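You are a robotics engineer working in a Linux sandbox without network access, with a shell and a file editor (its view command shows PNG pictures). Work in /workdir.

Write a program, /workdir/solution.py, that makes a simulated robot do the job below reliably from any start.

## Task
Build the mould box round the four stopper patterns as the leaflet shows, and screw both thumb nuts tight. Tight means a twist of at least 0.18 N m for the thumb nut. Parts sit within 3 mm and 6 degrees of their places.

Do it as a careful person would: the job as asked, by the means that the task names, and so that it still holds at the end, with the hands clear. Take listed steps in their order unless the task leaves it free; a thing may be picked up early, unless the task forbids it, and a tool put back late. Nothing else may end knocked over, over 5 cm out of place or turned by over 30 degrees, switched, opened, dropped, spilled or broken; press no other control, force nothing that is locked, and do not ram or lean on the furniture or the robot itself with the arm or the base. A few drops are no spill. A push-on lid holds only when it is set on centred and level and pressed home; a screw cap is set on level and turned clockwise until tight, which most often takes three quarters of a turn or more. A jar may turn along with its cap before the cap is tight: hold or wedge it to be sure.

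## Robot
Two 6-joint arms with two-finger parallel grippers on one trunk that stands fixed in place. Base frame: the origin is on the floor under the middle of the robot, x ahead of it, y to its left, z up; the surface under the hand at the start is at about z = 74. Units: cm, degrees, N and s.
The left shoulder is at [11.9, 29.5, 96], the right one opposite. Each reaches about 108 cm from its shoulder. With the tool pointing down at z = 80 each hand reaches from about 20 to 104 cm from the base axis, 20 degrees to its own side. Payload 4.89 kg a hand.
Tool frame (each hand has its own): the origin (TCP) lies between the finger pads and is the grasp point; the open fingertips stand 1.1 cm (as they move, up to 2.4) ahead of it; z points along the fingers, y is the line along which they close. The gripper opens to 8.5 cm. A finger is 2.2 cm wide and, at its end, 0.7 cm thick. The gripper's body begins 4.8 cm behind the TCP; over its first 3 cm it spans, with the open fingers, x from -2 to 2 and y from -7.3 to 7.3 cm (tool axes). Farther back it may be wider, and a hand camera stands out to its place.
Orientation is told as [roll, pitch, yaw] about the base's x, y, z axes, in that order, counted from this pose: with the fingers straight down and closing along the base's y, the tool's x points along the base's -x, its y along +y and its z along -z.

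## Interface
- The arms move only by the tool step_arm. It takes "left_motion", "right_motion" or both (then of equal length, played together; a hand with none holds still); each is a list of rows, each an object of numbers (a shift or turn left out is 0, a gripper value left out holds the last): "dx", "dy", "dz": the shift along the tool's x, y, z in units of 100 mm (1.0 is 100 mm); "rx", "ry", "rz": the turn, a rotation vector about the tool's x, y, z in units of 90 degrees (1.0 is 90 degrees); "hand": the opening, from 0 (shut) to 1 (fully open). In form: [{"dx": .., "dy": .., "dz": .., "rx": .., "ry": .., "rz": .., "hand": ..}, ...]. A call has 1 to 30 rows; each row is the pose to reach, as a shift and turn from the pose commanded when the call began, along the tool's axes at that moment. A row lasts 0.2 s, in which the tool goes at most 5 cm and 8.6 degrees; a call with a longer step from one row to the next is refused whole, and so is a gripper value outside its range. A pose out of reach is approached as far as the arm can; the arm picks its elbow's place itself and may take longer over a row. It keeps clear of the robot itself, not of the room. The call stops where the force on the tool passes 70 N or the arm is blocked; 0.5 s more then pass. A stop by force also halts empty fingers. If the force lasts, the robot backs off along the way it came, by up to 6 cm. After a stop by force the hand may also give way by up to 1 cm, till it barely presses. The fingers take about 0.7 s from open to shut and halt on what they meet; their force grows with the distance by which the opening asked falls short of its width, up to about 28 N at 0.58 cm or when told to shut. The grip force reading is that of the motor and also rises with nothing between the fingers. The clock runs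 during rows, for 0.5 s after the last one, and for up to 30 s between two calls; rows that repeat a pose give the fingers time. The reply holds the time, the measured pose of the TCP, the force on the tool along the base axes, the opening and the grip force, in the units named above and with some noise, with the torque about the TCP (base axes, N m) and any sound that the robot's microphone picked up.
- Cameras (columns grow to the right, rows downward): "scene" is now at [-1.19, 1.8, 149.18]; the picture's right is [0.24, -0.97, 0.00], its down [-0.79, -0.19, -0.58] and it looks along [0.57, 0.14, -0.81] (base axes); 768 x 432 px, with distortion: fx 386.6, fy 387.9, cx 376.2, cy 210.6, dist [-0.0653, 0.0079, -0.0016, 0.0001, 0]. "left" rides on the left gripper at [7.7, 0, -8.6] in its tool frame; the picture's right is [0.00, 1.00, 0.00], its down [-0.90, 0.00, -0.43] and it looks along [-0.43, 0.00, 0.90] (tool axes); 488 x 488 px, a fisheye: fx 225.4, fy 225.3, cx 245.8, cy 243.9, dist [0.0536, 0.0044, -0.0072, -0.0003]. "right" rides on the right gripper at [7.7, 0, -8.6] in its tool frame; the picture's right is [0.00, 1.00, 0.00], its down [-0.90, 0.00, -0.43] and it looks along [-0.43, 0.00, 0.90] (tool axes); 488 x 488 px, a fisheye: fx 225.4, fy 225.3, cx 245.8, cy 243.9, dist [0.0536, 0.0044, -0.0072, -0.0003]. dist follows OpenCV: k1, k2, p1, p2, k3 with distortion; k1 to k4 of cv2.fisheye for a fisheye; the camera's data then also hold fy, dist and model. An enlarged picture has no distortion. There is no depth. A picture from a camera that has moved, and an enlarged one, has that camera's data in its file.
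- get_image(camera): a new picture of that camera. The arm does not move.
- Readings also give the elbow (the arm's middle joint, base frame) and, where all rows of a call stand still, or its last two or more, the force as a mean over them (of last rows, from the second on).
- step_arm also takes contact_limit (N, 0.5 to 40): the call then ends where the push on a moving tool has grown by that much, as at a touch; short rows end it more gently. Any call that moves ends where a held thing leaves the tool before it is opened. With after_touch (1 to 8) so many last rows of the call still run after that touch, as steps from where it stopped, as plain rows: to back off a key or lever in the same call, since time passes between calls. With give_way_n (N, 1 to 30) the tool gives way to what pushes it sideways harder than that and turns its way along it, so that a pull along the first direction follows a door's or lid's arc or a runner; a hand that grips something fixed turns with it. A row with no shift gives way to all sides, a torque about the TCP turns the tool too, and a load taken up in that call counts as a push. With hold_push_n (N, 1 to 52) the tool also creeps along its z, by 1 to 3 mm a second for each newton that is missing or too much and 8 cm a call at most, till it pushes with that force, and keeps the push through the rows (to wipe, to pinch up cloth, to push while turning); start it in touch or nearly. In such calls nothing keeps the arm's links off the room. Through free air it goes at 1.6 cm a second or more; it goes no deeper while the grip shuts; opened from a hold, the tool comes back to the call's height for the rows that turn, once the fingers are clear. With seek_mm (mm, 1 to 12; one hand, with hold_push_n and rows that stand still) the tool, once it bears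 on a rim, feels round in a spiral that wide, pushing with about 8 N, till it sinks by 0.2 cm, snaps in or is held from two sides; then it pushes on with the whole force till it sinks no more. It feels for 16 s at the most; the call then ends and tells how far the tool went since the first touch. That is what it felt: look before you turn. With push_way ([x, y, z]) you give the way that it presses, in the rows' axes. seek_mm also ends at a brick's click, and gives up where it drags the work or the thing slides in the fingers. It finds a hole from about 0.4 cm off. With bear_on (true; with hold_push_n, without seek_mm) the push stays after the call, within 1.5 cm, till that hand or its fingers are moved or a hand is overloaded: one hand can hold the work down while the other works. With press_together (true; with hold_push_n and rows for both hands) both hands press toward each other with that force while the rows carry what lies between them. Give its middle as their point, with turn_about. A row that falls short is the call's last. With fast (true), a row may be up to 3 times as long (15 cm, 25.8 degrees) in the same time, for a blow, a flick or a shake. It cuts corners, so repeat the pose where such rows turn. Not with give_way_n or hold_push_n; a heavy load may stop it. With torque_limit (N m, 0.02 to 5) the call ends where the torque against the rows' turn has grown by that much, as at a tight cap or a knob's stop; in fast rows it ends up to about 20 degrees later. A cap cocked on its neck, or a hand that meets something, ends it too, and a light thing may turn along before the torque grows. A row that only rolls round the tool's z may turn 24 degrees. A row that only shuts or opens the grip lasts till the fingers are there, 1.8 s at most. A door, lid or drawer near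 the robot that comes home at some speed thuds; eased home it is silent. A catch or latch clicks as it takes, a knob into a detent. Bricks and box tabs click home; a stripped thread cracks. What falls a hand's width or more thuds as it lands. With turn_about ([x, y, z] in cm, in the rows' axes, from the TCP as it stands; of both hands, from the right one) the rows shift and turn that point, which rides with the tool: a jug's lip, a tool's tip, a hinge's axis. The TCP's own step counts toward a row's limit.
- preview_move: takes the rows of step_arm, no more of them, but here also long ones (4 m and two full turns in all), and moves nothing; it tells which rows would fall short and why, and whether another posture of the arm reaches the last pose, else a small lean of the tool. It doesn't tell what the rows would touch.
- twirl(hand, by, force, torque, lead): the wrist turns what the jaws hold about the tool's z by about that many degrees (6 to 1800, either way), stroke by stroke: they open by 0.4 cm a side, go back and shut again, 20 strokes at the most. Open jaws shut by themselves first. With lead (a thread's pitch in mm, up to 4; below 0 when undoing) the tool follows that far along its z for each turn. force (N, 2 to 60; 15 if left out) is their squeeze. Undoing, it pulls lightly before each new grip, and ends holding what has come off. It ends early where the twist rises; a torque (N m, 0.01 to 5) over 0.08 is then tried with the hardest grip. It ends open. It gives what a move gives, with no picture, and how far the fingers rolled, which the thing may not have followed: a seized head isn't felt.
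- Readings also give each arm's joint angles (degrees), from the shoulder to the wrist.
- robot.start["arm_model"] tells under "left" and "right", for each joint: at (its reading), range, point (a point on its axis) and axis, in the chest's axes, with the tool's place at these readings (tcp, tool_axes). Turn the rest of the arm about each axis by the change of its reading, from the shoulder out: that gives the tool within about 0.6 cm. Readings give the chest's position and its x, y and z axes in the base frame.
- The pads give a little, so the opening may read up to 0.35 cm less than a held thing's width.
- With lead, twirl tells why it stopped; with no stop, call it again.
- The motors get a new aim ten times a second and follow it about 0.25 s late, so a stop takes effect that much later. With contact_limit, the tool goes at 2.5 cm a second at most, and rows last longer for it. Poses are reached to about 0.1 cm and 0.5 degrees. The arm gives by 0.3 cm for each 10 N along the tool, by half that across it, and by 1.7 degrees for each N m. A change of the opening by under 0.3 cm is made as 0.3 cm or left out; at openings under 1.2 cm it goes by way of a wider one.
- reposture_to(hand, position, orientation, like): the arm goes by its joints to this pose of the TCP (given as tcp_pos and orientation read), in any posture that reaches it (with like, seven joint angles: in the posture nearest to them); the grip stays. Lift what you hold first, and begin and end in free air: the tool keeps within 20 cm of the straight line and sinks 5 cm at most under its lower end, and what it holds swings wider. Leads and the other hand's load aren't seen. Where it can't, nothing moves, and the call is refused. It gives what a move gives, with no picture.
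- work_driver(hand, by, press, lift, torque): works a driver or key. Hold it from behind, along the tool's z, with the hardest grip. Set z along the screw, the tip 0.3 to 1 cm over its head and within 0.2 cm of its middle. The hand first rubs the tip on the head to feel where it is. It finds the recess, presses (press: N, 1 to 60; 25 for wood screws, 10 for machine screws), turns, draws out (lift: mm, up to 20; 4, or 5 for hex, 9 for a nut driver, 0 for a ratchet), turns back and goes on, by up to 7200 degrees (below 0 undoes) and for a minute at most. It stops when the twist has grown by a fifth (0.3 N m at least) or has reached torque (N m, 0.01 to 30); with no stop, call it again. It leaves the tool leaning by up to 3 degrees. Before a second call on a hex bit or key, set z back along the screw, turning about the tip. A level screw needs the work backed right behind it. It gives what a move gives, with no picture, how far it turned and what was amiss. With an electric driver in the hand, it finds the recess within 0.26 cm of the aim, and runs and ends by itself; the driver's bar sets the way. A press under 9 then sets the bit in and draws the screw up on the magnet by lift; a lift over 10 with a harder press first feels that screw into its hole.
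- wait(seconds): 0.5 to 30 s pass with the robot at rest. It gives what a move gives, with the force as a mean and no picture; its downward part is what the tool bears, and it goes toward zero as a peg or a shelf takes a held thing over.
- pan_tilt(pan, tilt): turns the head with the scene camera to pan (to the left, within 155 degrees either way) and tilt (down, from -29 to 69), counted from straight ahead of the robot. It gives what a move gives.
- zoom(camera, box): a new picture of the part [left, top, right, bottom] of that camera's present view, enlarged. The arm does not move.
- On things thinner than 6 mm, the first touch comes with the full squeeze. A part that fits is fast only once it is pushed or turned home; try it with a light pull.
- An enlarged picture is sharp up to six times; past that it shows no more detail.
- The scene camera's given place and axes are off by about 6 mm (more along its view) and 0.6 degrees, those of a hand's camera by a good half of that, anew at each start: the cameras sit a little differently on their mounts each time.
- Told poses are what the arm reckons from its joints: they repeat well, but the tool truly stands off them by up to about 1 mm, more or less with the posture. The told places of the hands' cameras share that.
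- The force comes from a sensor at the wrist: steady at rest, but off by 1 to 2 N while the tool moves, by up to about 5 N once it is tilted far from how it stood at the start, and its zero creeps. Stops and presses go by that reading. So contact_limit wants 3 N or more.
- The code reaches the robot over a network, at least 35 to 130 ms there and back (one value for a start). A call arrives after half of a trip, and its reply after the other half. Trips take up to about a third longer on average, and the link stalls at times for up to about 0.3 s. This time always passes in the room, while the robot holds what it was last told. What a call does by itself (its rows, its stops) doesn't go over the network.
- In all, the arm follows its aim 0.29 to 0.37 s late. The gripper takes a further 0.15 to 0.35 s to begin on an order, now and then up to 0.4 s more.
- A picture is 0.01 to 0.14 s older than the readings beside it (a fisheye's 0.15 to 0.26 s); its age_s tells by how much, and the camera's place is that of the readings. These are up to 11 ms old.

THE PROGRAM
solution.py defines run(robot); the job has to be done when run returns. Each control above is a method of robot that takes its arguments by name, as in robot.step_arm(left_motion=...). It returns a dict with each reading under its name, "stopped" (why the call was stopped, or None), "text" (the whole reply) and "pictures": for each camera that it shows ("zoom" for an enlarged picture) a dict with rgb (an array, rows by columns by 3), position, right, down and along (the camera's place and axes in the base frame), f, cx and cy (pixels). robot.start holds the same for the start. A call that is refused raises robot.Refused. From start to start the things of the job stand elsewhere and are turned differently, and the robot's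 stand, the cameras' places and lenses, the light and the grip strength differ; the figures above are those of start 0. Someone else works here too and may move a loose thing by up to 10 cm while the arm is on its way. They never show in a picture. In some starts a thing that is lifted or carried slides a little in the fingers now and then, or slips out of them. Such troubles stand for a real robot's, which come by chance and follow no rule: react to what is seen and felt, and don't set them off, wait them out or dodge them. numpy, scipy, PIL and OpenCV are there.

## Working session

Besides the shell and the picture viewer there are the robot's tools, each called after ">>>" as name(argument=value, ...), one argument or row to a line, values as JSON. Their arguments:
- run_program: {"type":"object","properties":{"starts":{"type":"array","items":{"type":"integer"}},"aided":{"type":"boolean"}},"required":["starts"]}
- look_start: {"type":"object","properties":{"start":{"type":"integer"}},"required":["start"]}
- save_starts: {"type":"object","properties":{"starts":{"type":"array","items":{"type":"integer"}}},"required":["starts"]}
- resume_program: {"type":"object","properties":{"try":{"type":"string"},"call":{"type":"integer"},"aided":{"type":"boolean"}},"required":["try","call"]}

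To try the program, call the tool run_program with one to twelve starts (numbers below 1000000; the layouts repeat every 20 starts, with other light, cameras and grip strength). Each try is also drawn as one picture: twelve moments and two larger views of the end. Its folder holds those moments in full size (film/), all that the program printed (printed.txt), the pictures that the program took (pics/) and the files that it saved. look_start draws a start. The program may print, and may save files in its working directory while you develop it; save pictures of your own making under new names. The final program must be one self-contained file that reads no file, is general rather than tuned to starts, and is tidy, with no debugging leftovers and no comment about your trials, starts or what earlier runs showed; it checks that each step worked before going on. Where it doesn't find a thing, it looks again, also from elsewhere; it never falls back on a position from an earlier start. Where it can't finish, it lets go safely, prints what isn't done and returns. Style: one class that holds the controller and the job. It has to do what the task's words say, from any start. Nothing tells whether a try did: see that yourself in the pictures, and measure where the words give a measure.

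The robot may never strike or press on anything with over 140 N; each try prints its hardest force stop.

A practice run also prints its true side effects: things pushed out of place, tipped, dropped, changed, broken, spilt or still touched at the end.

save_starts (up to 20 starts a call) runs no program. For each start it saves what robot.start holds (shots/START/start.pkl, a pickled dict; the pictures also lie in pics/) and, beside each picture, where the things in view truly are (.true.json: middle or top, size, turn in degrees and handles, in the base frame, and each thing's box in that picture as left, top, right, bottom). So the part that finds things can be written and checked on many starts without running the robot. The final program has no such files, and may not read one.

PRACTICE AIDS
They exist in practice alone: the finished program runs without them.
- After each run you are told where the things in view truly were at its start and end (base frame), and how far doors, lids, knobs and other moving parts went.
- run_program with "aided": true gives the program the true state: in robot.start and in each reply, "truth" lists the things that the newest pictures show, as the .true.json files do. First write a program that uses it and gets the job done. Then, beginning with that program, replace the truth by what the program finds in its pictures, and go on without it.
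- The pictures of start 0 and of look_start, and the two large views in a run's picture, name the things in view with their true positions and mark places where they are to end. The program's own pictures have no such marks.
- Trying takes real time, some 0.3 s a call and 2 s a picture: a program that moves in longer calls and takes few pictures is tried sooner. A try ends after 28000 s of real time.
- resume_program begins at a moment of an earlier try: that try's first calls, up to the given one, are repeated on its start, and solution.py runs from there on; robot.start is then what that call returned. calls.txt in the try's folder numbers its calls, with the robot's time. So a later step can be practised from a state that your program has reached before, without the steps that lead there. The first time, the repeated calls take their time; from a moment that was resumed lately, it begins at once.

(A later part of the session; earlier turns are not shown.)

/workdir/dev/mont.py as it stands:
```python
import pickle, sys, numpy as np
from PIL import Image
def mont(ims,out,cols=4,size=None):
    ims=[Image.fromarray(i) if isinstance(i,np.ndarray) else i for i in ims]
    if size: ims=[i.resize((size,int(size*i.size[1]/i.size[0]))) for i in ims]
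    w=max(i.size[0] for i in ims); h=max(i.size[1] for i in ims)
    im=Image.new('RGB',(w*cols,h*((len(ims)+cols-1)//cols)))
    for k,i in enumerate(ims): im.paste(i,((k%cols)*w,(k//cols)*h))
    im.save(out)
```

```bash
cd /workdir && cat dev/t28.py dev/rv.py; cat build.sh; grep -h "^located" runs/02[2-9]_*/log.txt | wc -l; grep -H "^located" runs/02[89]_*/log.txt | cut -c1-200 | head -30
```

```text
from rv import *
import re
def survey_known(run):
    R,V,plate=survey_of(run)
    rack,walls=find_rack(V,placed(PLATE,plate))
    wanted=Counter({k.name:1 for k in LOOSE_KINDS}); wanted.update({NUT.name:1,POST.name:3,DOME.name:3})
    parts=walls+find_parts(V,wanted,placed(PLATE,plate)+solids_of(rack))
    known=[s for p in parts for s in placed(p.kind,p.pose)]+placed(STUDS,plate)+placed(PLATE,plate)+solids_of(rack)
    return dict(plate=plate,rack=solids_of(rack),parts=[(p.kind.name,p.pose) for p in parts],height=(h:=carve(V,known)),where=search_cells(V,known,h))
def known_of(s,c):
    out=[]; S=s['built']+s['loose']; i=0; allk=[k for k in KINDS.values() if k is not PLATE]+[STUDS]
    while i<len(S):
        for k in allk:
            n=len(k.solids)
            if [len(x) for x in S[i:i+n]]!=[len(x) for x in k.solids]: continue
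            A=k.corners; B=np.vstack(S[i:i+n]); R_,e_=Rotation.align_vectors(B-B.mean(0),A-A.mean(0))
            if e_<.3: out.append((k,pose(B.mean(0)-R_.apply(A.mean(0)),R_.as_matrix()))); i+=n; break
        else: raise Exception('unknown solid')
    A=RACK.corners; B=c['rack'][0]; R_,e_=Rotation.align_vectors(B-B.mean(0),A-A.mean(0))
    return out+[(PLATE,s['plate']),(RACK,pose(B.mean(0)-R_.apply(A.mean(0)),R_.as_matrix()))]
def relocate(run,n):
    V,k,low,s=search_of(run,n); c=cached(run)
    for v in V: v.free=v.raw_free
    known=known_of(s,c)
    seats=[s['plate']@x.pose for st in leaflet(list(PATTERNS)) for x in st if x.kind is k and k not in PATTERNS.values()]
    return V,k,s,c,known,locate(V,k,c['where'][k.colour],c['height'],known,list(s['likely'])+seats)
def cached(run):
    f=f'dev/cache_{run}.pkl'
    if not os.path.exists(f): pickle.dump(survey_known(run),open(f,'wb'))
    return pickle.load(open(f,'rb'))
if __name__=='__main__':
    ims=[]
    for run in sys.argv[1:]:
        t=time.time(); c=cached(run); print(run,round(time.time()-t,1))
        im=np.zeros(c['height'].shape+(3,),np.uint8)+(c['height']>0)[...,None].astype(np.uint8)*50
        for k,col in dict(white=(200,200,200),black=(255,0,255),red=(255,0,0),green=(0,255,0),blue=(0,0,255),yellow=(255,255,0),orange=(255,128,0)).items(): im[c['strange'][k]]=col
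        im[footprint([s for n,T in c['parts'] for s in placed(KINDS[n],T)]+placed(PLATE,c['plate'])+c['rack'])]=(0,140,140)
        ims.append(np.ascontiguousarray(im[::-1,::-1]))
    show(ims,3,480)
import sys,pickle,time,glob,json; sys.path[:0]=['src','dev']
from a_core import *
import a_core
from mont import mont
np.set_printoptions(precision=2,suppress=True,linewidth=200)
KINDS={k.name:k for k in LOOSE_KINDS+[PLATE]}
import os
RECAL=pickle.load(open('dev/recal.pkl','rb')) if os.path.exists('dev/recal.pkl') else {}
def records(run):
    d=sorted(glob.glob(f'runs/{run}*'),key=len)[0]; R={r['n']:r for r in pickle.load(open(d+'/views.pkl','rb'))}
    for r in R.values(): r['dir']=d
    return R
def view(R,n,last=True):
    r=R[n]; rgb=cv2.imread(r['dir']+'/raw/%03d.jpg'%n)[...,::-1].copy()
    corr=[q for q in R.values() if q['side']==r['side']][-1]['correction'] if last else r['correction']
    corr=RECAL.get((r['dir'],r['side']),corr)
    v=make_view({**r['pic'],'rgb':rgb},r['tone'],r['opening'],corr); v.n=n; v.side=r['side']; v.fits=r.get('fits',[]); return v
def draw(v,kind,T,im=None,col=(0,255,255)):
    im=(255*(v.rgb/255.)**.75).astype(np.uint8) if im is None else im
    p,n,o=trace(v,kind,T)
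    for u in project(v,carry(T,p)):
        if 0<=u[0]<im.shape[1]-1 and 0<=u[1]<im.shape[0]-1: im[int(round(u[1])),int(round(u[0]))]=col
    return im
def classes(v):
    out=np.zeros(v.rgb.shape,np.float32)
    for c,col in dict(table=(90,60,40),white=(255,255,255),black=(255,0,255),red=(255,0,0),green=(0,255,0),blue=(0,0,255),yellow=(255,255,0),orange=(255,128,0)).items():
        s=colour_score(v,c)[...,None]; out=out*(1-s)+s*np.array(col)
    return (out*(0.3+0.7*v.free[...,None])).astype(np.uint8)
class _D:
    verbose=False
    def log(s,*a):
        if s.verbose: print(*[np.round(x,2) if isinstance(x,(float,np.ndarray)) else x for x in a])
a_core.dev=_D()
KINDS.update({k.name:k for k in WALLS})
def survey_of(run):
    R=records(run); V=[view(R,n) for n in range(1,25)]
    d=R[1]['dir']; l=[x for x in open(d+'/log.txt') if x.startswith('survey')][0].split()
    x,y=eval(l[2]); return R,V,upright(x,y,74,float(l[3]))
def search_of(run,n):
    R=records(run+'/' if False else run); s=R[n]['search']; V=[view(R,m) for m in s['views']]
    for v,f in zip(V,s['free']): v.raw_free=v.free; v.free=np.unpackbits(f)[:v.free.size].reshape(v.free.shape).astype(np.float32)
    low=np.unpackbits(s['low'])[:len(MAP_X)*len(MAP_Y)].reshape(len(MAP_X),-1)>0
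    return V,KINDS[s['kind']],low,s
def crop(v,point,r,im=None,size=300):
    im=(255*(v.rgb/255.)**.75).astype(np.uint8) if im is None else im
    c=project(v,np.array(point,float)); h=r*v.focal/max(carry(v.sight,np.array(point,float))[2],4)
    k=size/(2*h); return cv2.warpAffine(im,np.array([[k,0,size/2-k*c[0]],[0,k,size/2-k*c[1]]]),(size,size),flags=cv2.INTER_CUBIC)
def show(ims,cols=4,size=300):
    from PIL import Image
    mont([Image.fromarray(i) for i in ims],'view/a.png',cols=cols,size=size)
#!/bin/bash
# build.sh [final | path/to/experiment.py]
cd /workdir
if [ "$1" = final ]; then cat src/a_core.py src/b_job.py | grep -v '# DEV$' > solution.py
else cat src/a_core.py src/b_job.py src/dev.py $1 > solution.py; fi
python -c "import ast;ast.parse(open('solution.py').read())" && python -m pyflakes solution.py 2>/dev/null | head
62
runs/028_start5006/log.txt:located long wall [143, 144, 145, 146] [53.91,43.71,74.21] tilt 90.00 yaw 87.22 scores 0.84 0.63 0.55
runs/028_start5006/log.txt:located long wall [147, 148, 149, 150] [53.76,43.66,75.31] tilt 68.04 yaw 87.17 scores 1.00 0.43 0.38
runs/028_start5006/log.txt:located long wall [177, 178, 179, 180] [49.47,42.78,74.24] tilt 90.00 yaw -92.87 scores 1.04 0.59 0.58
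runs/028_start5006/log.txt:located long wall [181, 182, 183, 184] [49.45,42.76,74.24] tilt 90.00 yaw -92.87 scores 0.91 0.42
runs/028_start5007/log.txt:located pointed pattern [60, 61, 62, 63] [80.47,-16.47,75.3] tilt 84.32 yaw 153.19 scores 0.99 0.51 0.50
runs/028_start5007/log.txt:located pointed pattern [64, 65, 66, 67] [80.49,-16.47,75.24] tilt 82.17 yaw 153.35 scores 0.91 0.55
runs/028_start5075/log.txt:located locating dome [75, 76, 77, 78] [60.57,-1.12,74.89] tilt 0.00 yaw 5.32 scores 1.05 0.24 0.22
runs/028_start5075/log.txt:located locating dome [79, 80, 81, 82] [60.62,-1.11,74.89] tilt 0.00 yaw -2.43 scores 0.95
runs/028_start5085/log.txt:located locating dome [100, 101, 102, 103] [96.95,-33.14,74.68] tilt 90.67 yaw -31.73 scores 0.97 0.26 0.05
runs/028_start5085/log.txt:located locating dome [104, 105, 106, 107] [96.96,-33.14,74.7] tilt 89.67 yaw -27.40 scores 0.98
runs/028_start5085/log.txt:located locating dome [111, 112, 113, 114] [96.64,-36.69,74.68] tilt 90.83 yaw -73.24 scores 0.95 0.05 0.05
runs/028_start5085/log.txt:located locating dome [115, 116, 117, 118] [96.69,-36.73,74.7] tilt 91.25 yaw -68.43 scores 0.99
runs/028_start5085/log.txt:located corner post [167, 168, 169, 170] [55.57,25.6,77.5] tilt 0.00 yaw 84.70 scores 1.03 0.44 0.38
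runs/028_start5085/log.txt:located corner post [171, 172, 173, 174] [55.56,25.59,77.47] tilt 0.00 yaw 84.35 scores 0.99
runs/028_start5099/log.txt:located ball pattern [43, 44, 45, 46] [38.56,20.42,76.21] tilt 0.00 yaw 14.70 scores 1.04 0.46 0.42
runs/028_start5099/log.txt:located ball pattern [47, 48, 49, 50] [38.55,20.4,76.26] tilt 0.00 yaw -10.30 scores 1.03
runs/029_start3016/log.txt:located ball pattern [67, 68, 69, 70] [67.15,-9.93,76.22] tilt 0.00 yaw 11.69 scores 1.05 0.53 0.27
runs/029_start3016/log.txt:located ball pattern [71, 72, 73, 74] [67.14,-9.91,76.25] tilt 0.00 yaw 15.08 scores 1.05
runs/029_start5037/log.txt:located locating dome [89, 90, 91, 92] [65.72,-8.95,74.89] tilt 0.00 yaw -0.03 scores 1.01 0.11 0.05
runs/029_start5037/log.txt:located locating dome [93, 94, 95, 96] [65.73,-8.95,74.88] tilt 0.00 yaw 1.20 scores 1.05
runs/029_start5093/log.txt:located thumb nut [198, 199, 200, 201] [64.67,-9.56,75.41] tilt 89.63 yaw -80.83 scores 0.81 0.40 0.39
runs/029_start5093/log.txt:located thumb nut [202, 203, 204, 205] [64.65,-9.62,75.41] tilt 88.63 yaw -78.98 scores 0.83
runs/029_start6002/log.txt:located locating dome [84, 85, 86, 87] [44.02,-30.12,74.69] tilt 91.06 yaw -103.91 scores 0.89 0.37 0.26
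runs/029_start6002/log.txt:located locating dome [88, 89, 90, 91] [44.09,-30.11,74.69] tilt 90.70 yaw 78.32 scores 0.97
runs/029_start6008/log.txt:located drum pattern [43, 44, 45, 46] [48.62,-21.83,75.97] tilt 0.00 yaw 0.72 scores 1.02 0.34 0.04
runs/029_start6008/log.txt:located drum pattern [47, 48, 49, 50] [48.62,-21.84,76.04] tilt 0.00 yaw 19.95 scores 1.04
runs/029_start6008/log.txt:located short wall [179, 180, 181, 182] [50.68,32.25,76.18] tilt 90.00 yaw 160.63 scores 1.03 0.51 0.44
runs/029_start6008/log.txt:located short wall [183, 184, 185, 186] [50.71,32.29,76.07] tilt 90.57 yaw -19.23 scores 0.82 0.27 0.24
runs/029_start6008/log.txt:located thumb nut [210, 211, 212, 213] [61.3,-23.48,75.1] tilt 40.13 yaw 31.60 scores 0.95 0.46 0.39
runs/029_start6008/log.txt:located thumb nut [214, 215, 216, 217] [61.3,-23.47,75.08] tilt 38.36 yaw 46.83 scores 0.96
```

```bash
cd /workdir && sed -n 1,470p src/b_job.py
```

```text
# ---------------------------------------------------------------------- the job

SURVEY_LANES = {"left": (54, 34, 14), "right": (-42, -23, -4)}
SURVEY_STOPS = ((44, 0), (61, 0), (77, 0), (80, 20))    # x and lean
SURVEY_Z = 108.0
CLEAR_Z = TABLE + 11.5      # over every loose thing
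ROW_UNITS = np.array([10, 10, 10, 90, 90, 90])
PLAY = np.array([0.1, 0.1, 0.1, 0.35, 0.35, 0.35])
PITCH = 1.0                 # mm, of the studs' thread
RUN_DOWN = 1850             # how far a started nut turns till it is just short of the bar
SNUG, FIRM, TIGHT = 0.06, 0.21, 0.26    # N m
MOVES_PER_STEP, REPEATS = 36, 5         # how long a step is tried, and how often through the same trouble
LIKELY, SURE = 0.5, 0.7                 # scores of a fallen part, seen from afar and from near
PLUMB = grasp_of(0)
NO_PLAN = SimpleNamespace(grasp=PLUMB, room=-1, cost=1000)


class MouldBuilder:
    """The controller of the two arms, and the job that it does with them.

    One arm works at a time while the other is parked. A step that goes wrong raises
    RuntimeError, or LookupError where a thing is not where it was seen last."""

    def __init__(self, robot):
        self.robot, self.now = robot, robot.start
        self.side = "right"
        self.lens = {side: robot.start["pictures"][side] for side in SIDES}
        self.bias = {side: np.zeros(3) for side in SIDES}
        self.aim = {side: self.tool(side) for side in SIDES}
        self.correction = {side: np.zeros(6) for side in SIDES}
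        self.usual_tone = {side: usual_tone(self.lens[side]["rgb"]) for side in SIDES}
        self.tone = dict(self.usual_tone)
        self.plate = self.height = self.cells = self.held = None
        self.work = None        # the part that the hand has gone for, till it is seen in its seat or set down
        self.steps, self.seats, self.parts, self.stands, self.failed_grips = [], [], [], [], []
        self.tight, self.aside = False, 4

    # ------------------------------------------------------------------ moving

    def tool(self, side=None):
        side = side or self.side
        axes = Rotation.from_euler("xyz", self.now[f"{side}_orientation"], degrees=True).as_matrix()
        return pose(self.now[f"{side}_tcp_pos"] + self.bias[side], axes @ TOOL_DOWN)

    def opening(self):
        return self.now[f"{self.side}_gripper_width"]

    def take(self, reply, aim=None):
        """Takes in a reply. Rows count from the commanded pose, which the arm is within its play of."""
        start, self.now = self.tool()[:3, 3], reply
        if aim is None or reply["stopped"]:
            self.aim[self.side] = self.tool()
        else:
            miss = step_of(inverse(aim) @ self.tool())
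            self.aim[self.side] = rigid(aim @ nudge(miss - 0.7 * np.clip(miss, -PLAY, PLAY)))
        if self.held:
            way = self.tool()[:3, 3] - start
            self.work.trail = start + way * max(0.5, 1 - 6 / (np.linalg.norm(way) + 1e-6))
            if self.opening() < max(self.held.width - 0.7, 0.2) or "left the tool" in (reply["stopped"] or ""):
                self.held = None
                raise LookupError(f"the {self.work.kind.name} slipped out of the fingers")
        return reply["stopped"]

    def step(self, shifts, opening=None, **options):
        """One call of step_arm, with a row for each shift of the commanded pose."""
        rows = [dict(zip(("dx", "dy", "dz", "rx", "ry", "rz"), (step_of(shift) / ROW_UNITS).tolist()))
                for shift in shifts]
        if opening is not None:
            rows[0]["hand"] = float(np.clip(opening / WIDE_OPEN, 0, 1))
        reply = self.robot.step_arm(**{f"{self.side}_motion": rows}, **options)
        dev.step(self, reply, len(rows), options, self.aim[self.side] @ shifts[-1])  # DEV
        return self.take(reply, None if "hold_push_n" in options else self.aim[self.side] @ shifts[-1])

    def follow(self, path, opening=None, rest=0, **options):
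        """Takes the tool through the poses and rests at the last. Tells why it stopped short, if so."""
        path = list(path) + [path[-1]] * rest
        while path:
            aim = self.aim[self.side]
            path[:1] = between(self.side, aim, path[0], stride=4.9)
            shifts = list(takewhile(lambda shift: np.linalg.norm(turn_vector(shift)) < 165,
                                    (inverse(aim) @ tool for tool in path[:30])))
            stopped = self.step(shifts, opening, **options)
            if stopped:
                return stopped
            if np.linalg.norm((self.tool() - path[len(shifts) - 1])[:3, 3]) > 1.5:
                return "it fell short"
            del path[:len(shifts)]
        return None

    def move(self, goal, stride=4.0, **options):
        path = between(self.side, self.aim[self.side], goal, stride)
        return self.follow([pulled_in(self.side, tool) for tool in path], **options)

    def lift(self, height, stride=0.6, **options):
        return self.move(drawn_back(self.aim[self.side], height), stride, **options)

    def press(self, force, rows=6, **options):
        """Pushes straight down with a force."""
        self.step([pose()] * rows, hold_push_n=force, push_way=(-self.tool()[2, :3]).tolist(), **options)

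    def set_opening(self, opening):
        self.step([pose()], opening)

    def built(self):
        return [(STUDS, self.plate)] + [(seat.kind, self.plate @ seat.pose) for seat in self.seats if seat.filled]

    def loose(self, but=None):
        return [(part.kind, part.pose) for part in self.parts if part is not but]

    def known(self, but=None):
        """The kinds and poses of all the things that have been measured."""
        return self.loose(but) + self.built() + [(PLATE, self.plate), (PINS, self.plate)] + self.stands

    def relief(self, but=None):
        return relief(self.height, solids_of(self.known(but)))

    def held_solids(self):
        return placed(self.held.kind, self.tool() @ self.held.grip) if self.held else []

    def hand_and_load(self, opening):
        """Points all over the hand and what it holds, in the tool frame."""
        load = placed(self.held.kind, self.held.grip) if self.held else []
        return np.vstack([hand_points(round(opening + 0.3))] + [edge_points(solid) for solid in load])

    def travel(self, goal, opening=None):
        """Goes up, across and down to a pose by the lowest way that keeps off everything."""
        if self.height is None:
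            path = route(self.side, self.aim[self.side], goal, SURVEY_Z, 0)
        else:
            path = best_route(self.relief(), self.side, self.aim[self.side], goal,
                              self.hand_and_load(max(self.opening(), opening or 0)))
        if opening is not None and self.tool()[2, 3] < CLEAR_Z + 2:
            rise = sum(gap(tool, path[0]) < 0.1 for tool in path)
            stopped = self.follow(path[:rise]) or self.follow(path[rise - 1:], opening, rest=3)
        else:
            stopped = self.follow(path, opening, rest=3)
        if stopped:
            raise RuntimeError(f"the {self.side} arm was stopped on its way: {stopped}")

    def park(self):
        self.travel(hand_pose((42, 62 * SIDES[self.side], SURVEY_Z), 0))

    def take_turn(self, side):
        if self.side != side:
            self.park()
        self.side = side

    # ------------------------------------------------------------------ looking

    def look(self, point, radius):
        """An enlarged view from the working hand of what lies within radius of a point."""
        lens = self.lens[self.side]
        x, y, z = carry(inverse(self.tool() @ MOUNT), point)
        angle = np.arctan2(np.hypot(x, y), z)
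        middle = (lens["cx"], lens["cy"]) + lens["f"] * angle * np.array([x, y]) / max(np.hypot(x, y), 1e-6)
        half = int(np.clip(lens["f"] * np.arctan2(radius, np.linalg.norm([x, y, z])), 41, 125))
        left, top = (int(np.clip(place, half + 40, len(lens["rgb"]) - half - 40)) - half for place in middle)
        box = [left, top, left + 2 * half, top + 2 * half]
        picture = self.robot.zoom(camera=self.side, box=box)["pictures"]["zoom"]
        tone = table_tone(picture["rgb"], self.usual_tone[self.side])
        if tone is not None:
            self.tone[self.side] = tone
        view = make_view(picture, self.tone[self.side], self.opening(), self.correction[self.side])
        drift = 0.15 * np.clip((view.tool - self.tool())[:3, 3], -0.2, 0.2)
        self.bias[self.side] += drift
        self.aim[self.side] = pose(drift) @ self.aim[self.side]
        dev.picture(self, view, picture)  # DEV
        return view

    def scan(self):
        """Views of the whole table, each arm's of its own half. Every other scan is taken from a little aside."""
        views, self.aside = {side: [] for side in SIDES}, 0 if self.aside else 4
        for side in SIDES:
            self.take_turn(side)
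            self.travel(hand_pose((SURVEY_STOPS[0][0], SURVEY_LANES[side][0], SURVEY_Z), 0), WIDE_OPEN)
            for lane, y in enumerate(np.add(SURVEY_LANES[side], self.aside * SIDES[side])):
                for x, lean in SURVEY_STOPS[::-1] if lane % 2 else SURVEY_STOPS:
                    if self.move(hand_pose((x - self.aside, y, SURVEY_Z), 0, lean), rest=1) is None:
                        views[side].append(self.look((x + 3 + 0.8 * lean, y, TABLE), 30))
        return views

    def views_round(self, point, radius):
        """Views of a place from four sides. For the two farther ones the hand turns its camera outward."""
        if not self.held and point[1] * SIDES[self.side] < -12:
            self.take_turn(other_side(self.side))
        views, near, far = [], np.clip(point[0] - 2, 39, 70), np.clip(point[0] + 6, 48, 79)
        for i, j in QUARTERS:
            tool = (hand_pose((far, point[1] + 2 * j, TABLE + 27), -110 * j) if i > 0 else
                    hand_pose((near, point[1] + 9 * j, TABLE + 27), 0, np.clip(1.5 * (point[0] - near), 0, 30)))
            self.travel(tool, None if self.held else WIDE_OPEN)
            views.append(hide(self.look(point, radius), self.held_solids()))
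        return views

    def survey(self):
        """Finds the plate, the loose parts and all else that stands on the table."""
        views = self.scan()
        everything = views["left"] + views["right"]
        found = candidates(everything, PLATE, 4)
        scores = [ring_colours(everything, frame).max(0).min() for frame in found]
        if max(scores, default=0) < 0.2:
            raise LookupError("the base plate was not found")
        self.plate = found[int(np.argmax(scores))]
        for side in reversed(SIDES):
            self.calibrate(side)
            for view in views[side]:
                view.sight = inverse(view.told @ nudge(self.correction[side]))
        self.steps = leaflet(read_rings(everything, self.plate))
        self.seats = sum(self.steps, [])
        rack, walls = find_rack(everything, placed(PLATE, self.plate))
        wanted = Counter(seat.kind.name for seat in self.seats)
        self.parts = walls + find_parts(everything, wanted, solids_of([(PLATE, self.plate)] + rack))
        self.stands = rack + [(STAND, part.pose) for part in self.parts if part.kind is BAR]
        self.height = carve(everything, solids_of(self.known()))
        self.cells = search_cells(everything, solids_of(self.known()), self.height)
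        dev.survey(self)  # DEV

    def calibrate(self, side):
        """Finds how the hand's camera sits, from views of the plate at several turns and places."""
        self.take_turn(side)
        middle, groups = carry(self.plate, (0, 0, DECK)), []
        heading = np.degrees(np.arctan2(middle[1] - 42 * SIDES[side], middle[0] - 6)) + 12 * SIDES[side]
        for shift, turns in (((0, 11, 31), [0]), ((0, 0, 31), (-120, 0, 120)), ((0, 0, 14), (120, 0, -120)),
                             ((0, -11, 31), [0])):
            groups.append([])
            for angle in turns:
                if self.move(hand_pose(middle + turn((0, 0, heading)) @ shift, heading + angle), rest=3) is None:
                    groups[-1].append(hide(self.look(middle, 15), placed(STUDS, self.plate)))
        correction, plate, support = calibrate(groups, self.plate)
        dev.log("calibrated", side, correction, plate[:2, 3], yaw_of(plate), support)  # DEV
        if support < 0.75:
            raise LookupError("the base plate could not be measured")
        self.correction[side], self.plate = correction, plate

    def measure(self, part):
        """Measures a loose part from where the hand is. Tells whether it is about where it was thought to be."""
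        kind, before = part.kind, part.pose
        view = self.look(middle_of(kind, before), max(6.5, kind.size + 2))
        others = solids_of(self.built() + self.loose() * (not kind.flat))
        frame = remeasure(hide_nearer(view, others, middle_of(kind, before)), kind, before)
        if frame is None:
            raise LookupError(f"the {kind.name} is not where it was")
        part.pose = frame
        return (np.linalg.norm(middle_of(kind, before) - middle_of(kind, frame)) < 0.7
                and np.linalg.norm(turn_vector(inverse(before) @ frame)) < 8)

    def measure_plate(self, seat):
        """Measures the plate from over a seat. Tells whether it is about where it was, and else looks for it.

        Where the box hides the plate, it keeps its pose."""
        middle = carry(self.plate, (0.6 * seat.pose[0, 3], 0.6 * seat.pose[1, 3], DECK))
        view = hide(self.look(middle, 14), solids_of(self.built()) + self.held_solids())
        level = upright(*self.plate[:2, 3], TABLE, yaw_of(self.plate))
        if len(trace(view, PLATE, level)[0]) < 25:
            return True
        frame, support = fit([view], PLATE, level, (0.5, 0.5, 0.1, 0, 0, 2), search=0.5)
        dev.fit(self, "plate", view, PLATE, self.plate, frame, 0, support)  # DEV
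        self.plate = frame if support > 0.48 else self.find_plate_again()
        return support > 0.48

    def find_plate_again(self):
        """The plate's pose, from views round where it was."""
        views, fits, near = self.views_round(self.plate[:3, 3], 24), [], footprint([circle(13, 0, *self.plate[:2, 3])])
        for guess in [self.plate] + best_places(covered_map(views, TABLE + DECK), PLATE, 2, near):
            frame = guess @ upright(0, 0, 0, 180 * (abs(wrap(yaw_of(guess) - yaw_of(self.plate))) > 90))
            for search in (1.5, 0.8, 0.4):
                built = [carry(frame @ inverse(self.plate), solid) for solid in solids_of(self.built())]
                frame, support = fit([hide(view, built) for view in views], PLATE, frame, (2, 2, 0, 0, 0, 5), search)
            fits.append((support, frame))
        support, frame = max(fits, key=lambda option: option[0])
        dev.log("plate again", frame[:3, 3], yaw_of(frame), np.array([fit[0] for fit in fits]))  # DEV
        if support < 0.55:
            raise LookupError("the base plate was not found again")
        return frame

    def locate(self, views, kind, guesses, least):
        """The poses at which the views show a part with at least some score, the likeliest first."""
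        finds = locate(views, kind, self.cells[kind.colour], self.height, self.known(), guesses)
        dev.located(self, views, kind, finds, guesses, least)  # DEV
        return [find.pose for find in finds if find.score > least]

    def find_again(self, kind, trail=None, guesses=()):
        """Looks for a part round where it was last, or else over the whole table, and tells whether it is found."""
        seats = [seat for seat in self.seats if seat.kind is kind and not seat.filled]
        guesses = [*guesses] + [self.plate @ seat.pose for seat in seats]
        for near in [trail, None][trail is None:]:
            views = sum(self.scan().values(), []) if near is None else self.views_round(near, 20)
            for guess in self.locate(views, kind, guesses, LIKELY)[:3]:
                views = self.views_round(middle_of(kind, guess), kind.size + 3)
                for frame in self.locate(views, kind, [guess], SURE)[:1]:
                    home = [seat for seat in seats if is_home(kind, self.plate @ seat.pose, frame)]
                    if home:
                        home[0].filled = True
                    else:
                        self.parts.append(SimpleNamespace(kind=kind, pose=frame))
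                    return True
        return False

    def look_at_held(self):
        kind = self.held.kind
        if kind.flat and not self.held.edgewise:
            return self.look(carry(self.tool(), (0.55 * kind.half[0], 0, 2)), 0.7 * kind.half[0] + 2)
        return self.look(middle_of(kind, self.tool() @ self.held.grip), max(4.0, kind.size + 0.5))

    def fit_held(self, view, guess, spread, search=0.35):
        """How the held part sits in the tool's frame, and the share of its edges that agree."""
        frame, support = fit_along([view], self.held.kind, view.tool @ guess, spread, search, search=search)
        dev.fit(self, "held", view, self.held.kind, view.tool @ guess, frame, 0, support)  # DEV
        return inverse(view.tool) @ frame, support

    def hold(self, grip, width, askew):
        """Notes that the part in work is between the fingers."""
        self.held = SimpleNamespace(kind=self.work.kind, grip=grip, width=width, askew=askew,
                                    edgewise=abs(grip[1, 1]) < 0.7)
        self.note_grip()

    def note_grip(self):
        """Measures the part between the fingers. Unless it is askew, it stands where its height is known."""
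        held, view = self.held, self.look_at_held()
        spread = (0.2, 0.2, 0.1, 1.5, 1.5, 0.5) if held.askew else (0.2, 0.2, 0.003, 0.3, 0.1, 0.5)
        grip, support = self.fit_held(view, held.grip, spread)
        if support > 0.5:
            held.grip = grip
        seen, _ = self.fit_held(view, held.grip, slide_spread(held.kind))
        off = step_of(inverse(held.grip) @ seen)
        held.seen = seen if np.linalg.norm(off[:3]) < 0.25 and np.linalg.norm(off[3:]) < 3 else held.grip

    def check_grip(self):
        """Follows up a slide of the held part in the fingers."""
        held, view, spread = self.held, self.look_at_held(), slide_spread(self.held.kind)
        _, still = fit([view], held.kind, view.tool @ held.seen, spread / 60, search=0.35)
        seen, support = self.fit_held(view, held.seen, spread)
        if support < 0.5:
            seen, support = max((seen, support), self.fit_held(view, held.seen, 3 * spread, search=1.0),
                                key=lambda option: option[1])
        if support > max(0.5, still + 0.2):
            dev.log("SLIDE", step_of(inverse(held.seen) @ seen), still, support)  # DEV
            held.askew |= tilt_of(inverse(held.seen) @ seen) > 2.5
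            held.grip, held.seen = seen @ inverse(held.seen) @ held.grip, seen

    def inspect(self, seat):
        """Tells whether the part sits in its seat. In doubt it looks from two more sides, and at the plate too."""
        self.lift(max(CLEAR_Z + 4 - self.tool()[2, 3], 4), stride=2, rest=3)
        kind, over, views = seat.kind, self.aim[self.side], []
        for aside, play in ((0, 0.06), (6, 0.2), (-6, 0.2)):
            if aside:
                self.travel(over @ pose((0, aside, 0)))
                self.measure_plate(seat)
            frame = self.plate @ seat.pose
            views.append(self.look(middle_of(kind, frame), max(5.0, kind.size + 2)))
            seen, support = fit(views, kind, frame, (play, play, 0.4, 2, 2, 2 * bool(kind.fold)))
            dev.fit(self, "seated", views[-1], kind, frame, seen, 0, support)  # DEV
            if support > (0.8 if kind is DOME else 0.6) and is_home(kind, frame, seen):
                return True
        return False

    # ------------------------------------------------------------------ planning

    def place_option(self, seat, side, grasp):
        """The cost, the pose on the plate and the pinch with which the arm best seats a part after a grasp.

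        The pose is None where the part has to be laid down again first."""
        kind, options = seat.kind, []
        if grasp.edgewise:
            return (*self.place_option(seat, other_side(side), PLUMB)[:2], edge_pinch(kind))
        direct = grasp.steps == 0 and (seat.roomy or abs(grasp.pitch) + abs(grasp.slant) < 10)
        for angle in seat.turns if direct else ():
            spot = seat.pose @ upright(0, 0, 0, angle)
            pinch = pinch_pose(kind, grasp.slant, grasp.pitch, seat.aside * spot[1, 0])
            tool = self.plate @ spot @ pinch
            if reachable(side, tool) and reachable(side, raised(tool, seat.depth + 4)):
                options.append((strain(side, tool), spot, pinch))
        return min(options, key=lambda option: option[0], default=(6, None, pinch_pose(kind, grasp.slant, grasp.pitch)))

    def effort(self, side, tool):
        """A cost for how the arm stands at a pose and for the failures near it, or None if it is out of reach."""
        if not (reachable(side, tool) and reachable(side, raised(tool, 4))):
            return None
        failures = sum(gap(tool, other) < 2 and min(abs(tool[:3, 1] @ other[:3, 1]), tool[:3, 2] @ other[:3, 2]) > 0.9
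                       for other in self.failed_grips)
        return strain(side, tool) + 0.3 * (side != self.side) + 5 * failures

    def plan(self, seat, part, ranges):
        """The arm and the square grasp of a part that have the most room and take the fewest steps."""
        best, options = NO_PLAN, {}
        for grasp, side in product(grasps(part.kind, part.pose), SIDES):
            if best.cost < grasp.cost:
                break
            key = (side, grasp.edgewise, grasp.slant, round(grasp.pitch))
            cost, spot, pinch = options[key] = options.get(key) or self.place_option(seat, side, grasp)
            _, tool = gripping_pose(part.kind, part.pose, grasp, pinch)
            effort = self.effort(side, tool)
            if effort is not None:
                room = arm_clearance(ranges, side, tool, hand_points(round(grasp.opening, 1)))
                cost += grasp.cost + effort + crowding(room)
                if cost < best.cost:
                    best = SimpleNamespace(seat=seat, part=part, side=side, grasp=grasp, pinch=pinch,
                                           spot=spot, room=room, cost=cost)
        return best

    def plan_roughly(self, seat, part):
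        """The best of the rough grasps of a part, with the pads' room worked out exactly."""
        kind, best = part.kind, NO_PLAN
        bounds = facets(self.known(part), middle_of(kind, part.pose), kind.size + 7)
        ranges = relief(self.height, solids_of(self.known(part) + [(kind, part.pose)]))
        unknown = relief(self.height, [])
        for grasp, pinch in rough_grasps(kind, part.pose):
            if best.cost < grasp.cost:
                break
            _, tool = gripping_pose(kind, part.pose, grasp, pinch)
            pads, upper = (points(round(grasp.opening, 2)) for points in (pad_points, hand_points))
            room = depth_clear(bounds, carry(tool, pads))
            if room < -0.05 or best.cost < grasp.cost + pinching(room):
                continue
            room = min(room, depth_clear(bounds, carry(tool @ pose((0, -grasp.shift, 0)), pad_points(grasp.width))),
                       *(depth_clear(bounds, carry(drawn_back(tool, height), pads)) for height in (1, 2.5, 5)),
                       clearance(unknown, carry(tool, pads)).min() + 0.3)
            for side in SIDES:
                effort = self.effort(side, tool)
                if effort is not None:
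                    free = min(room, arm_clearance(ranges, side, tool, upper[upper[:, 2] < -1]))
                    if grasp.cost + effort + pinching(free) < best.cost:
                        best = SimpleNamespace(seat=seat, part=part, side=side, grasp=grasp, pinch=pinch, spot=None,
                                               room=free, cost=grasp.cost + effort + pinching(free))
        return best

    def plan_drag(self, seat, part):
        """The best way to drag a wall that lies face up out onto the open table."""
        kind, best, ranges = part.kind, NO_PLAN, self.relief(part)
        if kind not in WALLS or abs(part.pose[2, 1]) < 0.7:
            return best
        bounds = facets(self.known(part), middle_of(kind, part.pose), 40)
        for way in drag_ways(kind, part.pose, bounds, ranges, relief(self.height, [])):
            for tool, side in product(pressing_poses(kind, part.pose), SIDES):
                path = [pose(share * way) @ tool for share in np.linspace(0, 1, 8)]
                efforts = [self.effort(side, path[0]), self.effort(side, path[-1])]
                if None not in efforts:
                    room = min(arm_clearance(ranges, side, station, hand_points(2)) for station in path)
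                    cost = 4 + max(efforts) + pinching(room - 0.2) + np.linalg.norm(way) / 5
                    if cost < best.cost:
                        best = SimpleNamespace(seat=seat, part=part, side=side, spot=None, room=room, cost=cost,
                                               grasp=grasp_of(2, opening=2, rough=True, way=way),
                                               pinch=inverse(part.pose) @ tool)
        return best

    def choose(self, seats, parts):
        """The plan for the next of some seats. A part that lies on the plate goes first, one hemmed in last."""
        def cheapest(plans):
            return min(plans, key=lambda plan: plan.cost, default=NO_PLAN)

        plate = footprint(placed(PLATE, self.plate))
        parts = [part for part in parts if any(part.kind is seat.kind for seat in seats)]
        parts = [part for part in parts if plate[cells_of(carry(part.pose, part.kind.corners))].any()] or parts
        plans = []
        for seat in seats:
            plans.append(cheapest(self.plan(seat, part, self.relief(part)) for part in parts if part.kind is seat.kind))
            if plans[-1].room > 0.4 and plans[-1].cost < 12 * plans[-1].grasp.steps + 19:
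                return dev.plan(plans[-1])  # DEV
                return plans[-1]
        plan = cheapest(plans)
        if plan.room < 0.25 or plan.cost > 12 * plan.grasp.steps + 22:
            others = [planner(next(seat for seat in seats if seat.kind is part.kind), part)
                      for part in parts for planner in (self.plan_roughly, self.plan_drag)]
            limit = min(plan.cost - 12, 25) if plan.room > 0 else min(plan.cost, 45)
            plan = cheapest(others) if cheapest(others).cost < limit else plan
        if plan is NO_PLAN:
            raise RuntimeError(f"the fingers cannot get at the {parts[0].kind.name}")
        return dev.plan(plan)  # DEV
        return plan
```

```bash
cd /workdir && sed -n 470,1000p src/b_job.py
```

```text
        return plan

    def free_spot(self):
        """A pose for the held part on the bare table, where there is room for the hand and the next grip is easy."""
        kind, grip, ranges = self.held.kind, self.held.grip, self.relief()
        seat = next(seat for seat in self.seats if seat.kind is kind and not seat.filled)
        points, spots = self.hand_and_load(self.opening() + GAPE), []
        places = [(clearance(ranges, np.array([[x, y, TABLE]]))[0], x, y)
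                  for x, y in product(range(38, 76, 3), range(-30, 31, 3)) if np.hypot(x - 6, abs(y) + 42) < 88]
        for rest, yaw in product(lays(kind, grip), range(0, 360, 30)):
            options = []
            for room, x, y in places:
                frame = on_table(kind, upright(x, y, 0, yaw) @ rest)
                tool = off_table(frame @ inverse(grip), self.opening())
                if room > 3.5 and reachable(self.side, tool):
                    options.append((crowding(arm_clearance(ranges, self.side, tool, points) - 0.5) - min(room, 8) / 2
                                    + strain(self.side, tool) + gap(tool, self.tool()) / 50, frame))
            spots += [(cost + 1.5 * self.plan(seat, SimpleNamespace(kind=kind, pose=frame), ranges).cost, frame)
                      for cost, frame in sorted(options, key=lambda option: option[0])[:3]]
        if not spots:
            raise RuntimeError("there is no room on the table to set the part down")
        return min(spots, key=lambda spot: spot[0])[1]

    # ------------------------------------------------------------------ handling

    def approach(self, plan):
        """Brings the open fingers just over a part, and gives the plan for gripping it as it is found."""
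        def over(height):
            _, tool = gripping_pose(kind, part.pose, plan.grasp, plan.pinch)
            return drawn_back(tool, height - carry(tool, fingertips(plan.grasp.opening))[:, 2].min())

        kind, part = plan.part.kind, plan.part
        self.parts = [other for other in self.parts if other is not part]
        self.work, part.seat = part, None
        for _ in range(4):
            part.trail = middle_of(kind, part.pose)
            self.take_turn(plan.side)
            top = heights(kind, part.pose).max()
            self.travel(raised(over(top + 1), max(CLEAR_Z - top - 1, 1)), plan.grasp.opening)
            if self.measure(part):
                self.lower(over(top + 1), stride=1.0, rest=2)
                if self.measure(part):
                    return plan
            plan = self.choose([plan.seat], [part])
        raise LookupError(f"the {kind.name} did not stay in its place")

    def lower(self, goal, **options):
        """Goes to a pose through what should be free air."""
        if self.move(goal, contact_limit=6, **options):
            self.failed_grips.append(goal)
            self.lift(2)
            raise RuntimeError(f"the {self.side} hand met something")

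    def feel_ground(self, tool, grasp):
        """Takes the open fingers to a pose, or so far that their tips end at the ground as they close.

        They have to press on it lightly to get hold of a wall's edges."""
        touched = self.move(tool @ pose((0, 0, 0.9 if grasp.edgewise else 0.7)), stride=0.08, contact_limit=4)
        if touched or grasp.edgewise:
            play = -0.18 if grasp.edgewise else 0.04
            tool = self.tool() @ pose((0, 0, tip_reach(self.opening()) - tip_reach(grasp.width) - play))
        self.move(tool, stride=0.2, rest=2)

    def drag(self, plan):
        """Puts the fingertips on a wall from just over it, and drags it along the table."""
        _, tool = gripping_pose(plan.part.kind, plan.part.pose, plan.grasp, plan.pinch)
        self.failed_grips.append(tool)
        self.lower(raised(tool, 0.6), stride=0.5)
        if self.move(raised(tool, -0.8), stride=0.1, contact_limit=4):
            self.press(6, rows=4)
            for share in (0.4, 0.4, 0.35):
                shift = self.aim[self.side][:3, :3].T @ plan.grasp.way * share
                if self.step([pose(shift * row / 24) for row in range(1, 25)], hold_push_n=6):
                    break
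        self.work.trail = self.tool()[:3, 3]
        self.lift(3)

    def fetch(self, plan):
        """Picks up a part from just over it."""
        kind, grasp = plan.part.kind, plan.grasp
        frame, tool = gripping_pose(kind, plan.part.pose, grasp, plan.pinch)
        shallow = grasp.edgewise or grasp.rough
        if np.linalg.norm((self.tool() - tool)[:3, 3]) > 2.5:
            self.lower(drawn_back(tool, 1.0), stride=0.5)
        self.lower(drawn_back(tool, 0.3 * shallow), stride=0.3, rest=2)
        if shallow:
            self.feel_ground(tool, grasp)
        self.set_opening(max(grasp.width - 1, 0) * shallow)
        if abs(self.opening() - grasp.width) > 0.25 + 0.15 * grasp.rough:
            self.failed_grips.append(tool)
            self.release()
            raise LookupError(f"the fingers missed the {kind.name}")
        grip = inverse(plan.pinch)
        grip[[0, 2], 3] = (inverse(self.tool()) @ frame)[[0, 2], 3]
        self.hold(grip, grasp.width, askew=tilt_of(frame) > 1 or grasp.rough)
        if self.lift(3, contact_limit=20):
            self.release()
            raise RuntimeError(f"the {kind.name} is stuck")
        dev.lifted(self)  # DEV

    def release(self):
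        """Opens the fingers a little and draws them off."""
        self.held = None
        self.set_opening(self.opening() + 0.8)
        self.lift(3)

    def hand_over(self):
        """Passes a flat part that is held by its edges to the other hand, which takes it by its faces."""
        kind, giver, taker = self.held.kind, self.side, other_side(self.side)
        tool, pinch = meeting(kind, giver, taker, self.held.grip)
        self.travel(tool)
        self.check_grip()
        held, frame = self.held, self.tool() @ self.held.grip
        self.side, self.held = taker, None
        try:
            self.travel(frame @ pinch @ pose((0, 0, -9)), kind.width + GAPE + 0.4)
            self.move(frame @ pinch @ pose((0, 0, -3)), stride=1.0, rest=1, contact_limit=6)
            if not self.move(frame @ pinch, stride=0.3, rest=2, contact_limit=5):
                self.set_opening(0)
            if abs(self.opening() - kind.width) > 0.2:
                self.move(frame @ pinch @ pose((0, 0, -9)), stride=1.0, opening=kind.width + GAPE)
                raise RuntimeError(f"the {taker} hand missed the {kind.name}")
        except RuntimeError:
            self.take_turn(giver)
            self.held = held
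            raise
        self.side = giver
        self.set_opening(kind.height + GAPE)
        self.move(self.aim[giver] @ pose((0, 0, -9)), stride=1.0)
        self.take_turn(taker)
        side_up = turned(kind, (180 * (pinch[2, 2] > 0), 0, 0))
        self.hold(inverse(pinch) @ side_up, kind.width, askew=True)

    def touch_down(self):
        """Lowers the held part onto a free spot of the table. A flat part is pressed till it stands square."""
        kind, frame = self.held.kind, self.free_spot()
        self.travel(raised(frame, CLEAR_Z - TABLE) @ inverse(self.held.grip))
        self.check_grip()
        tool = off_table(frame @ inverse(self.held.grip), self.opening())
        if not self.move(raised(tool, 0.8), stride=1.0, contact_limit=6):
            self.move(raised(tool, -0.8), stride=0.08, contact_limit=4)
        if kind.flat and not self.held.edgewise:
            self.press(15, rows=10)
            now = self.tool() @ self.held.grip
            frame = upright(*middle_of(kind, now)[:2], TABLE, yaw_of(now))
            self.held.grip, self.held.askew = inverse(self.tool()) @ frame, False
            self.press(2)
            self.note_grip()
        return on_table(kind, pose((self.tool() @ self.held.grip)[:3, 3], frame[:3, :3]))

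    def set_down(self):
        """Leaves the held part on the table. One that would not go into its seat is looked at afresh."""
        part = self.work
        part.pose = self.touch_down()
        self.release()
        if part.seat:
            self.find_again(part.kind, middle_of(part.kind, part.pose), [part.pose])
        else:
            self.parts.append(part)

    def deliver(self, seat, spot):
        """Takes the held part to its seat and puts it in, from a new look each time that it does not go."""
        def goal():
            return self.plate @ spot @ inverse(self.held.grip)

        def ready():
            if not self.measure_plate(seat):
                return False
            self.check_grip()
            return not (self.held.askew and seat.kind in WALLS)

        for _ in range(4):
            if self.held.askew and seat.kind in WALLS:
                self.touch_down()
            self.travel(raised(goal(), CLEAR_Z + 0.5 - TABLE - spot[2, 3]))
            if not ready():
                continue
            self.move(raised(goal(), self.tool()[2, 3] - goal()[2, 3]))
            self.lower(raised(goal(), seat.depth + 0.8), stride=1.0, rest=3)
            if not ready():
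                continue
            self.work.seat = seat
            if seat.kind in WALLS:
                done = self.slide_in(seat, spot)
            else:
                self.move(raised(goal(), seat.depth + 0.5), stride=0.15, rest=1, contact_limit=6)
                done = self.screw_on(seat, goal()) if seat.kind is NUT else self.insert(seat, goal())
            if done:
                return
            self.lift(goal()[2, 3] + seat.depth + 1.5 - self.tool()[2, 3], stride=0.3, contact_limit=20)
            self.held.askew = True
        raise RuntimeError(f"the {seat.kind.name} did not go home")

    def short_of(self, goal):
        return self.tool()[2, 3] - goal[2, 3]

    def insert(self, seat, goal):
        """Lowers the held part onto its pin or into its hole, feeling for it if need be. Tells whether it is home."""
        if not self.move(raised(goal, max(seat.depth - 0.6, 0.3)), stride=0.1, contact_limit=5):
            self.move(raised(goal, -0.6), stride=0.1, contact_limit=6)
        dev.log("touch: left", self.short_of(goal), "of", seat.depth)  # DEV
        force, play = (8, 0.3) if seat.kind is DOME else (12, 0.5)
        if self.short_of(goal) > 0.35:
            self.press(force, rows=5, seek_mm=3)
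            dev.log("sought: left", self.short_of(goal))  # DEV
        self.press(force)
        dev.log("pressed: left", self.short_of(goal), "off", (inverse(goal) @ self.tool())[:3, 3])  # DEV
        if self.short_of(goal) > 0.35 or gap(self.tool(), goal) > play:
            return False
        self.release()
        return True

    def slide_in(self, seat, spot):
        """Threads the held wall into its slots and slides it down. Tells whether it is home."""
        stations = [self.plate @ spot @ frame @ inverse(self.held.grip) for frame in threading(seat.kind, seat.depth)]
        goal, path = self.plate @ spot @ inverse(self.held.grip), []
        for start, end in zip([self.aim[self.side]] + stations, stations):
            path += between(self.side, start, end, stride=0.14) + [end] * 2
        if not self.follow(path, contact_limit=8) and not self.move(raised(goal, 0.5), stride=0.3, contact_limit=8):
            self.move(raised(goal, -0.6), stride=0.1, contact_limit=8)
        dev.log("touch: left", self.short_of(goal), "of", seat.depth)  # DEV
        if self.short_of(goal) < 0.8:
            self.press(14)
            dev.log("pressed: left", self.short_of(goal), "off", (inverse(goal) @ self.tool())[:3, 3])  # DEV
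        if self.short_of(goal) > 0.35:
            return False
        self.release()
        return True

    def twirl(self, by, torque):
        """Turns the nut between the fingers by an angle. Tells whether it held firm before that."""
        while by > 45:
            reply = self.robot.twirl(hand=self.side, by=min(by, 1800), force=15, torque=torque, lead=PITCH)
            dev.step(self, reply, 0, "twirl %d %.2f" % (by, torque), self.tool())  # DEV
            if self.take(reply):
                slipped_at = re.search(r"about ([\d.]+) N m", reply["stopped"])
                return float(slipped_at[1]) >= FIRM if slipped_at else "twist" in reply["stopped"]
            by -= max(float(reply["fingers rolled"]), 200)
        return False

    def screw_on(self, seat, goal):
        """Starts the held nut on its stud and runs it down close to the bar. Tells whether it caught."""
        self.move(raised(goal, seat.depth - 0.8), stride=0.08, contact_limit=4)
        dev.log("touch: left", self.short_of(goal), "of", seat.depth)  # DEV
        if self.short_of(goal) > seat.depth - 0.05:
            self.press(8, rows=5, seek_mm=2)
        self.step([nudge((0, 0, 0, 0, 0, angle)) for angle in range(10, 121, 10)], hold_push_n=4)
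        dev.log("turned: left", self.short_of(goal))  # DEV
        if self.short_of(goal) > seat.depth - 0.1:
            return False
        self.held = None
        self.twirl(RUN_DOWN, SNUG)
        dev.log("twirled: left", self.short_of(goal))  # DEV
        self.lift(3)
        return True

    def reach_nut(self, seat):
        """Puts the open fingers of the handier arm round a nut on its stud."""
        def tool():
            return raised(self.plate @ spot @ pinch_pose(NUT, 0), 0.1)

        options = {side: self.place_option(seat, side, PLUMB) for side in SIDES}
        self.take_turn(min(SIDES, key=lambda side: options[side][0] + 1.0 * (side != self.side)))
        spot = options[self.side][1]
        if spot is None:
            raise RuntimeError("a thumb nut is out of reach")
        for _ in range(3):
            self.travel(raised(tool(), 3), NUT.width + GAPE)
            if self.measure_plate(seat):
                self.move(raised(tool(), 2), stride=0.5, rest=1)
                self.lower(tool(), stride=0.3, rest=2)
                return
        raise LookupError("the base plate did not stay in its place")

    def tighten(self, seats):
        """Tightens the nuts by turns till neither gives any more."""
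        held_firm, trouble = 0, "they kept turning"
        for seat in seats[::-1] * 4:
            try:
                self.reach_nut(seat)
                held_firm = held_firm + 1 if self.twirl(1800, TIGHT) else 0
                self.lift(3)
                self.inspect(seat)  # DEV
            except (RuntimeError, LookupError) as error:
                held_firm, trouble = 0, error
            if held_firm >= 3:
                self.tight = True
                return
        raise RuntimeError(f"the thumb nuts did not come tight: {trouble}")

    def install(self, seats):
        """Takes a part for one of the seats, and puts it in if the grip allows."""
        dev.log("=====", seats[0].kind.name, seats[0].pose[:2, 3])  # DEV
        plan = self.approach(self.choose(seats, self.parts))
        if plan.grasp.way is not None:
            self.drag(plan)
            return
        self.fetch(plan)
        if plan.grasp.edgewise:
            self.hand_over()
        if plan.spot is not None:
            self.deliver(plan.seat, plan.spot)

    def wind_up(self):
        """Sets the part in work down if it is still held, or else sees it in its seat or finds where it has got to."""
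        part = self.work
        if self.held:
            self.set_down()
        elif part.seat and self.inspect(part.seat):
            part.seat.filled = True
        else:
            self.find_again(part.kind, part.trail, [part.pose])
        self.work = None

    def fill(self, seats):
        """Fills the seats of one step, starting over with a part whenever something goes wrong."""
        troubles = Counter()
        for _ in range(MOVES_PER_STEP):
            empty = [seat for seat in seats if not seat.filled]
            if not empty:
                return
            try:
                if self.work:
                    self.wind_up()
                elif any(part.kind is seat.kind for part, seat in product(self.parts, empty)):
                    self.install(empty)
                elif not self.find_again(empty[0].kind):
                    raise LookupError(f"no {empty[0].kind.name} was found")
            except (RuntimeError, LookupError) as trouble:
                dev.log("TROUBLE", repr(trouble))  # DEV
                troubles[str(trouble)] += 1
                if troubles[str(trouble)] == REPEATS:
                    raise
        raise RuntimeError("too much went wrong in one step")

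    def finish(self):
        """Lets go of what is still held, takes the hand clear and tells what is not done."""
        try:
            if self.held:
                self.touch_down()
                self.release()
            self.park()
        except (RuntimeError, LookupError, self.robot.Refused) as trouble:
            print(f"Could not clear away: {trouble}")
        missing = Counter(seat.kind.name for seat in self.seats if not seat.filled)
        if not self.seats:
            print("Not done: nothing has been built.")
        elif missing or not self.tight:
            print("Not done:", ", ".join([f"{count} x {name}" for name, count in missing.items()]
                                         + ["tightening the thumb nuts"] * (not self.tight)))
        else:
            print("The mould box is built and both thumb nuts are tight.")

    def run(self):
        try:
            try:
                self.survey()
            except LookupError:
                self.survey()
            for seats in self.steps:
                self.fill(seats)
                if seats[0].kind is NUT:
                    dev.log("===== tighten")  # DEV
                    self.tighten(seats)
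        except (RuntimeError, LookupError, self.robot.Refused) as trouble:
            print(f"Stopped: {trouble}")
        self.finish()


def run(robot):
    dev.run(MouldBuilder, robot)  # DEV
    return  # DEV
    MouldBuilder(robot).run()
```

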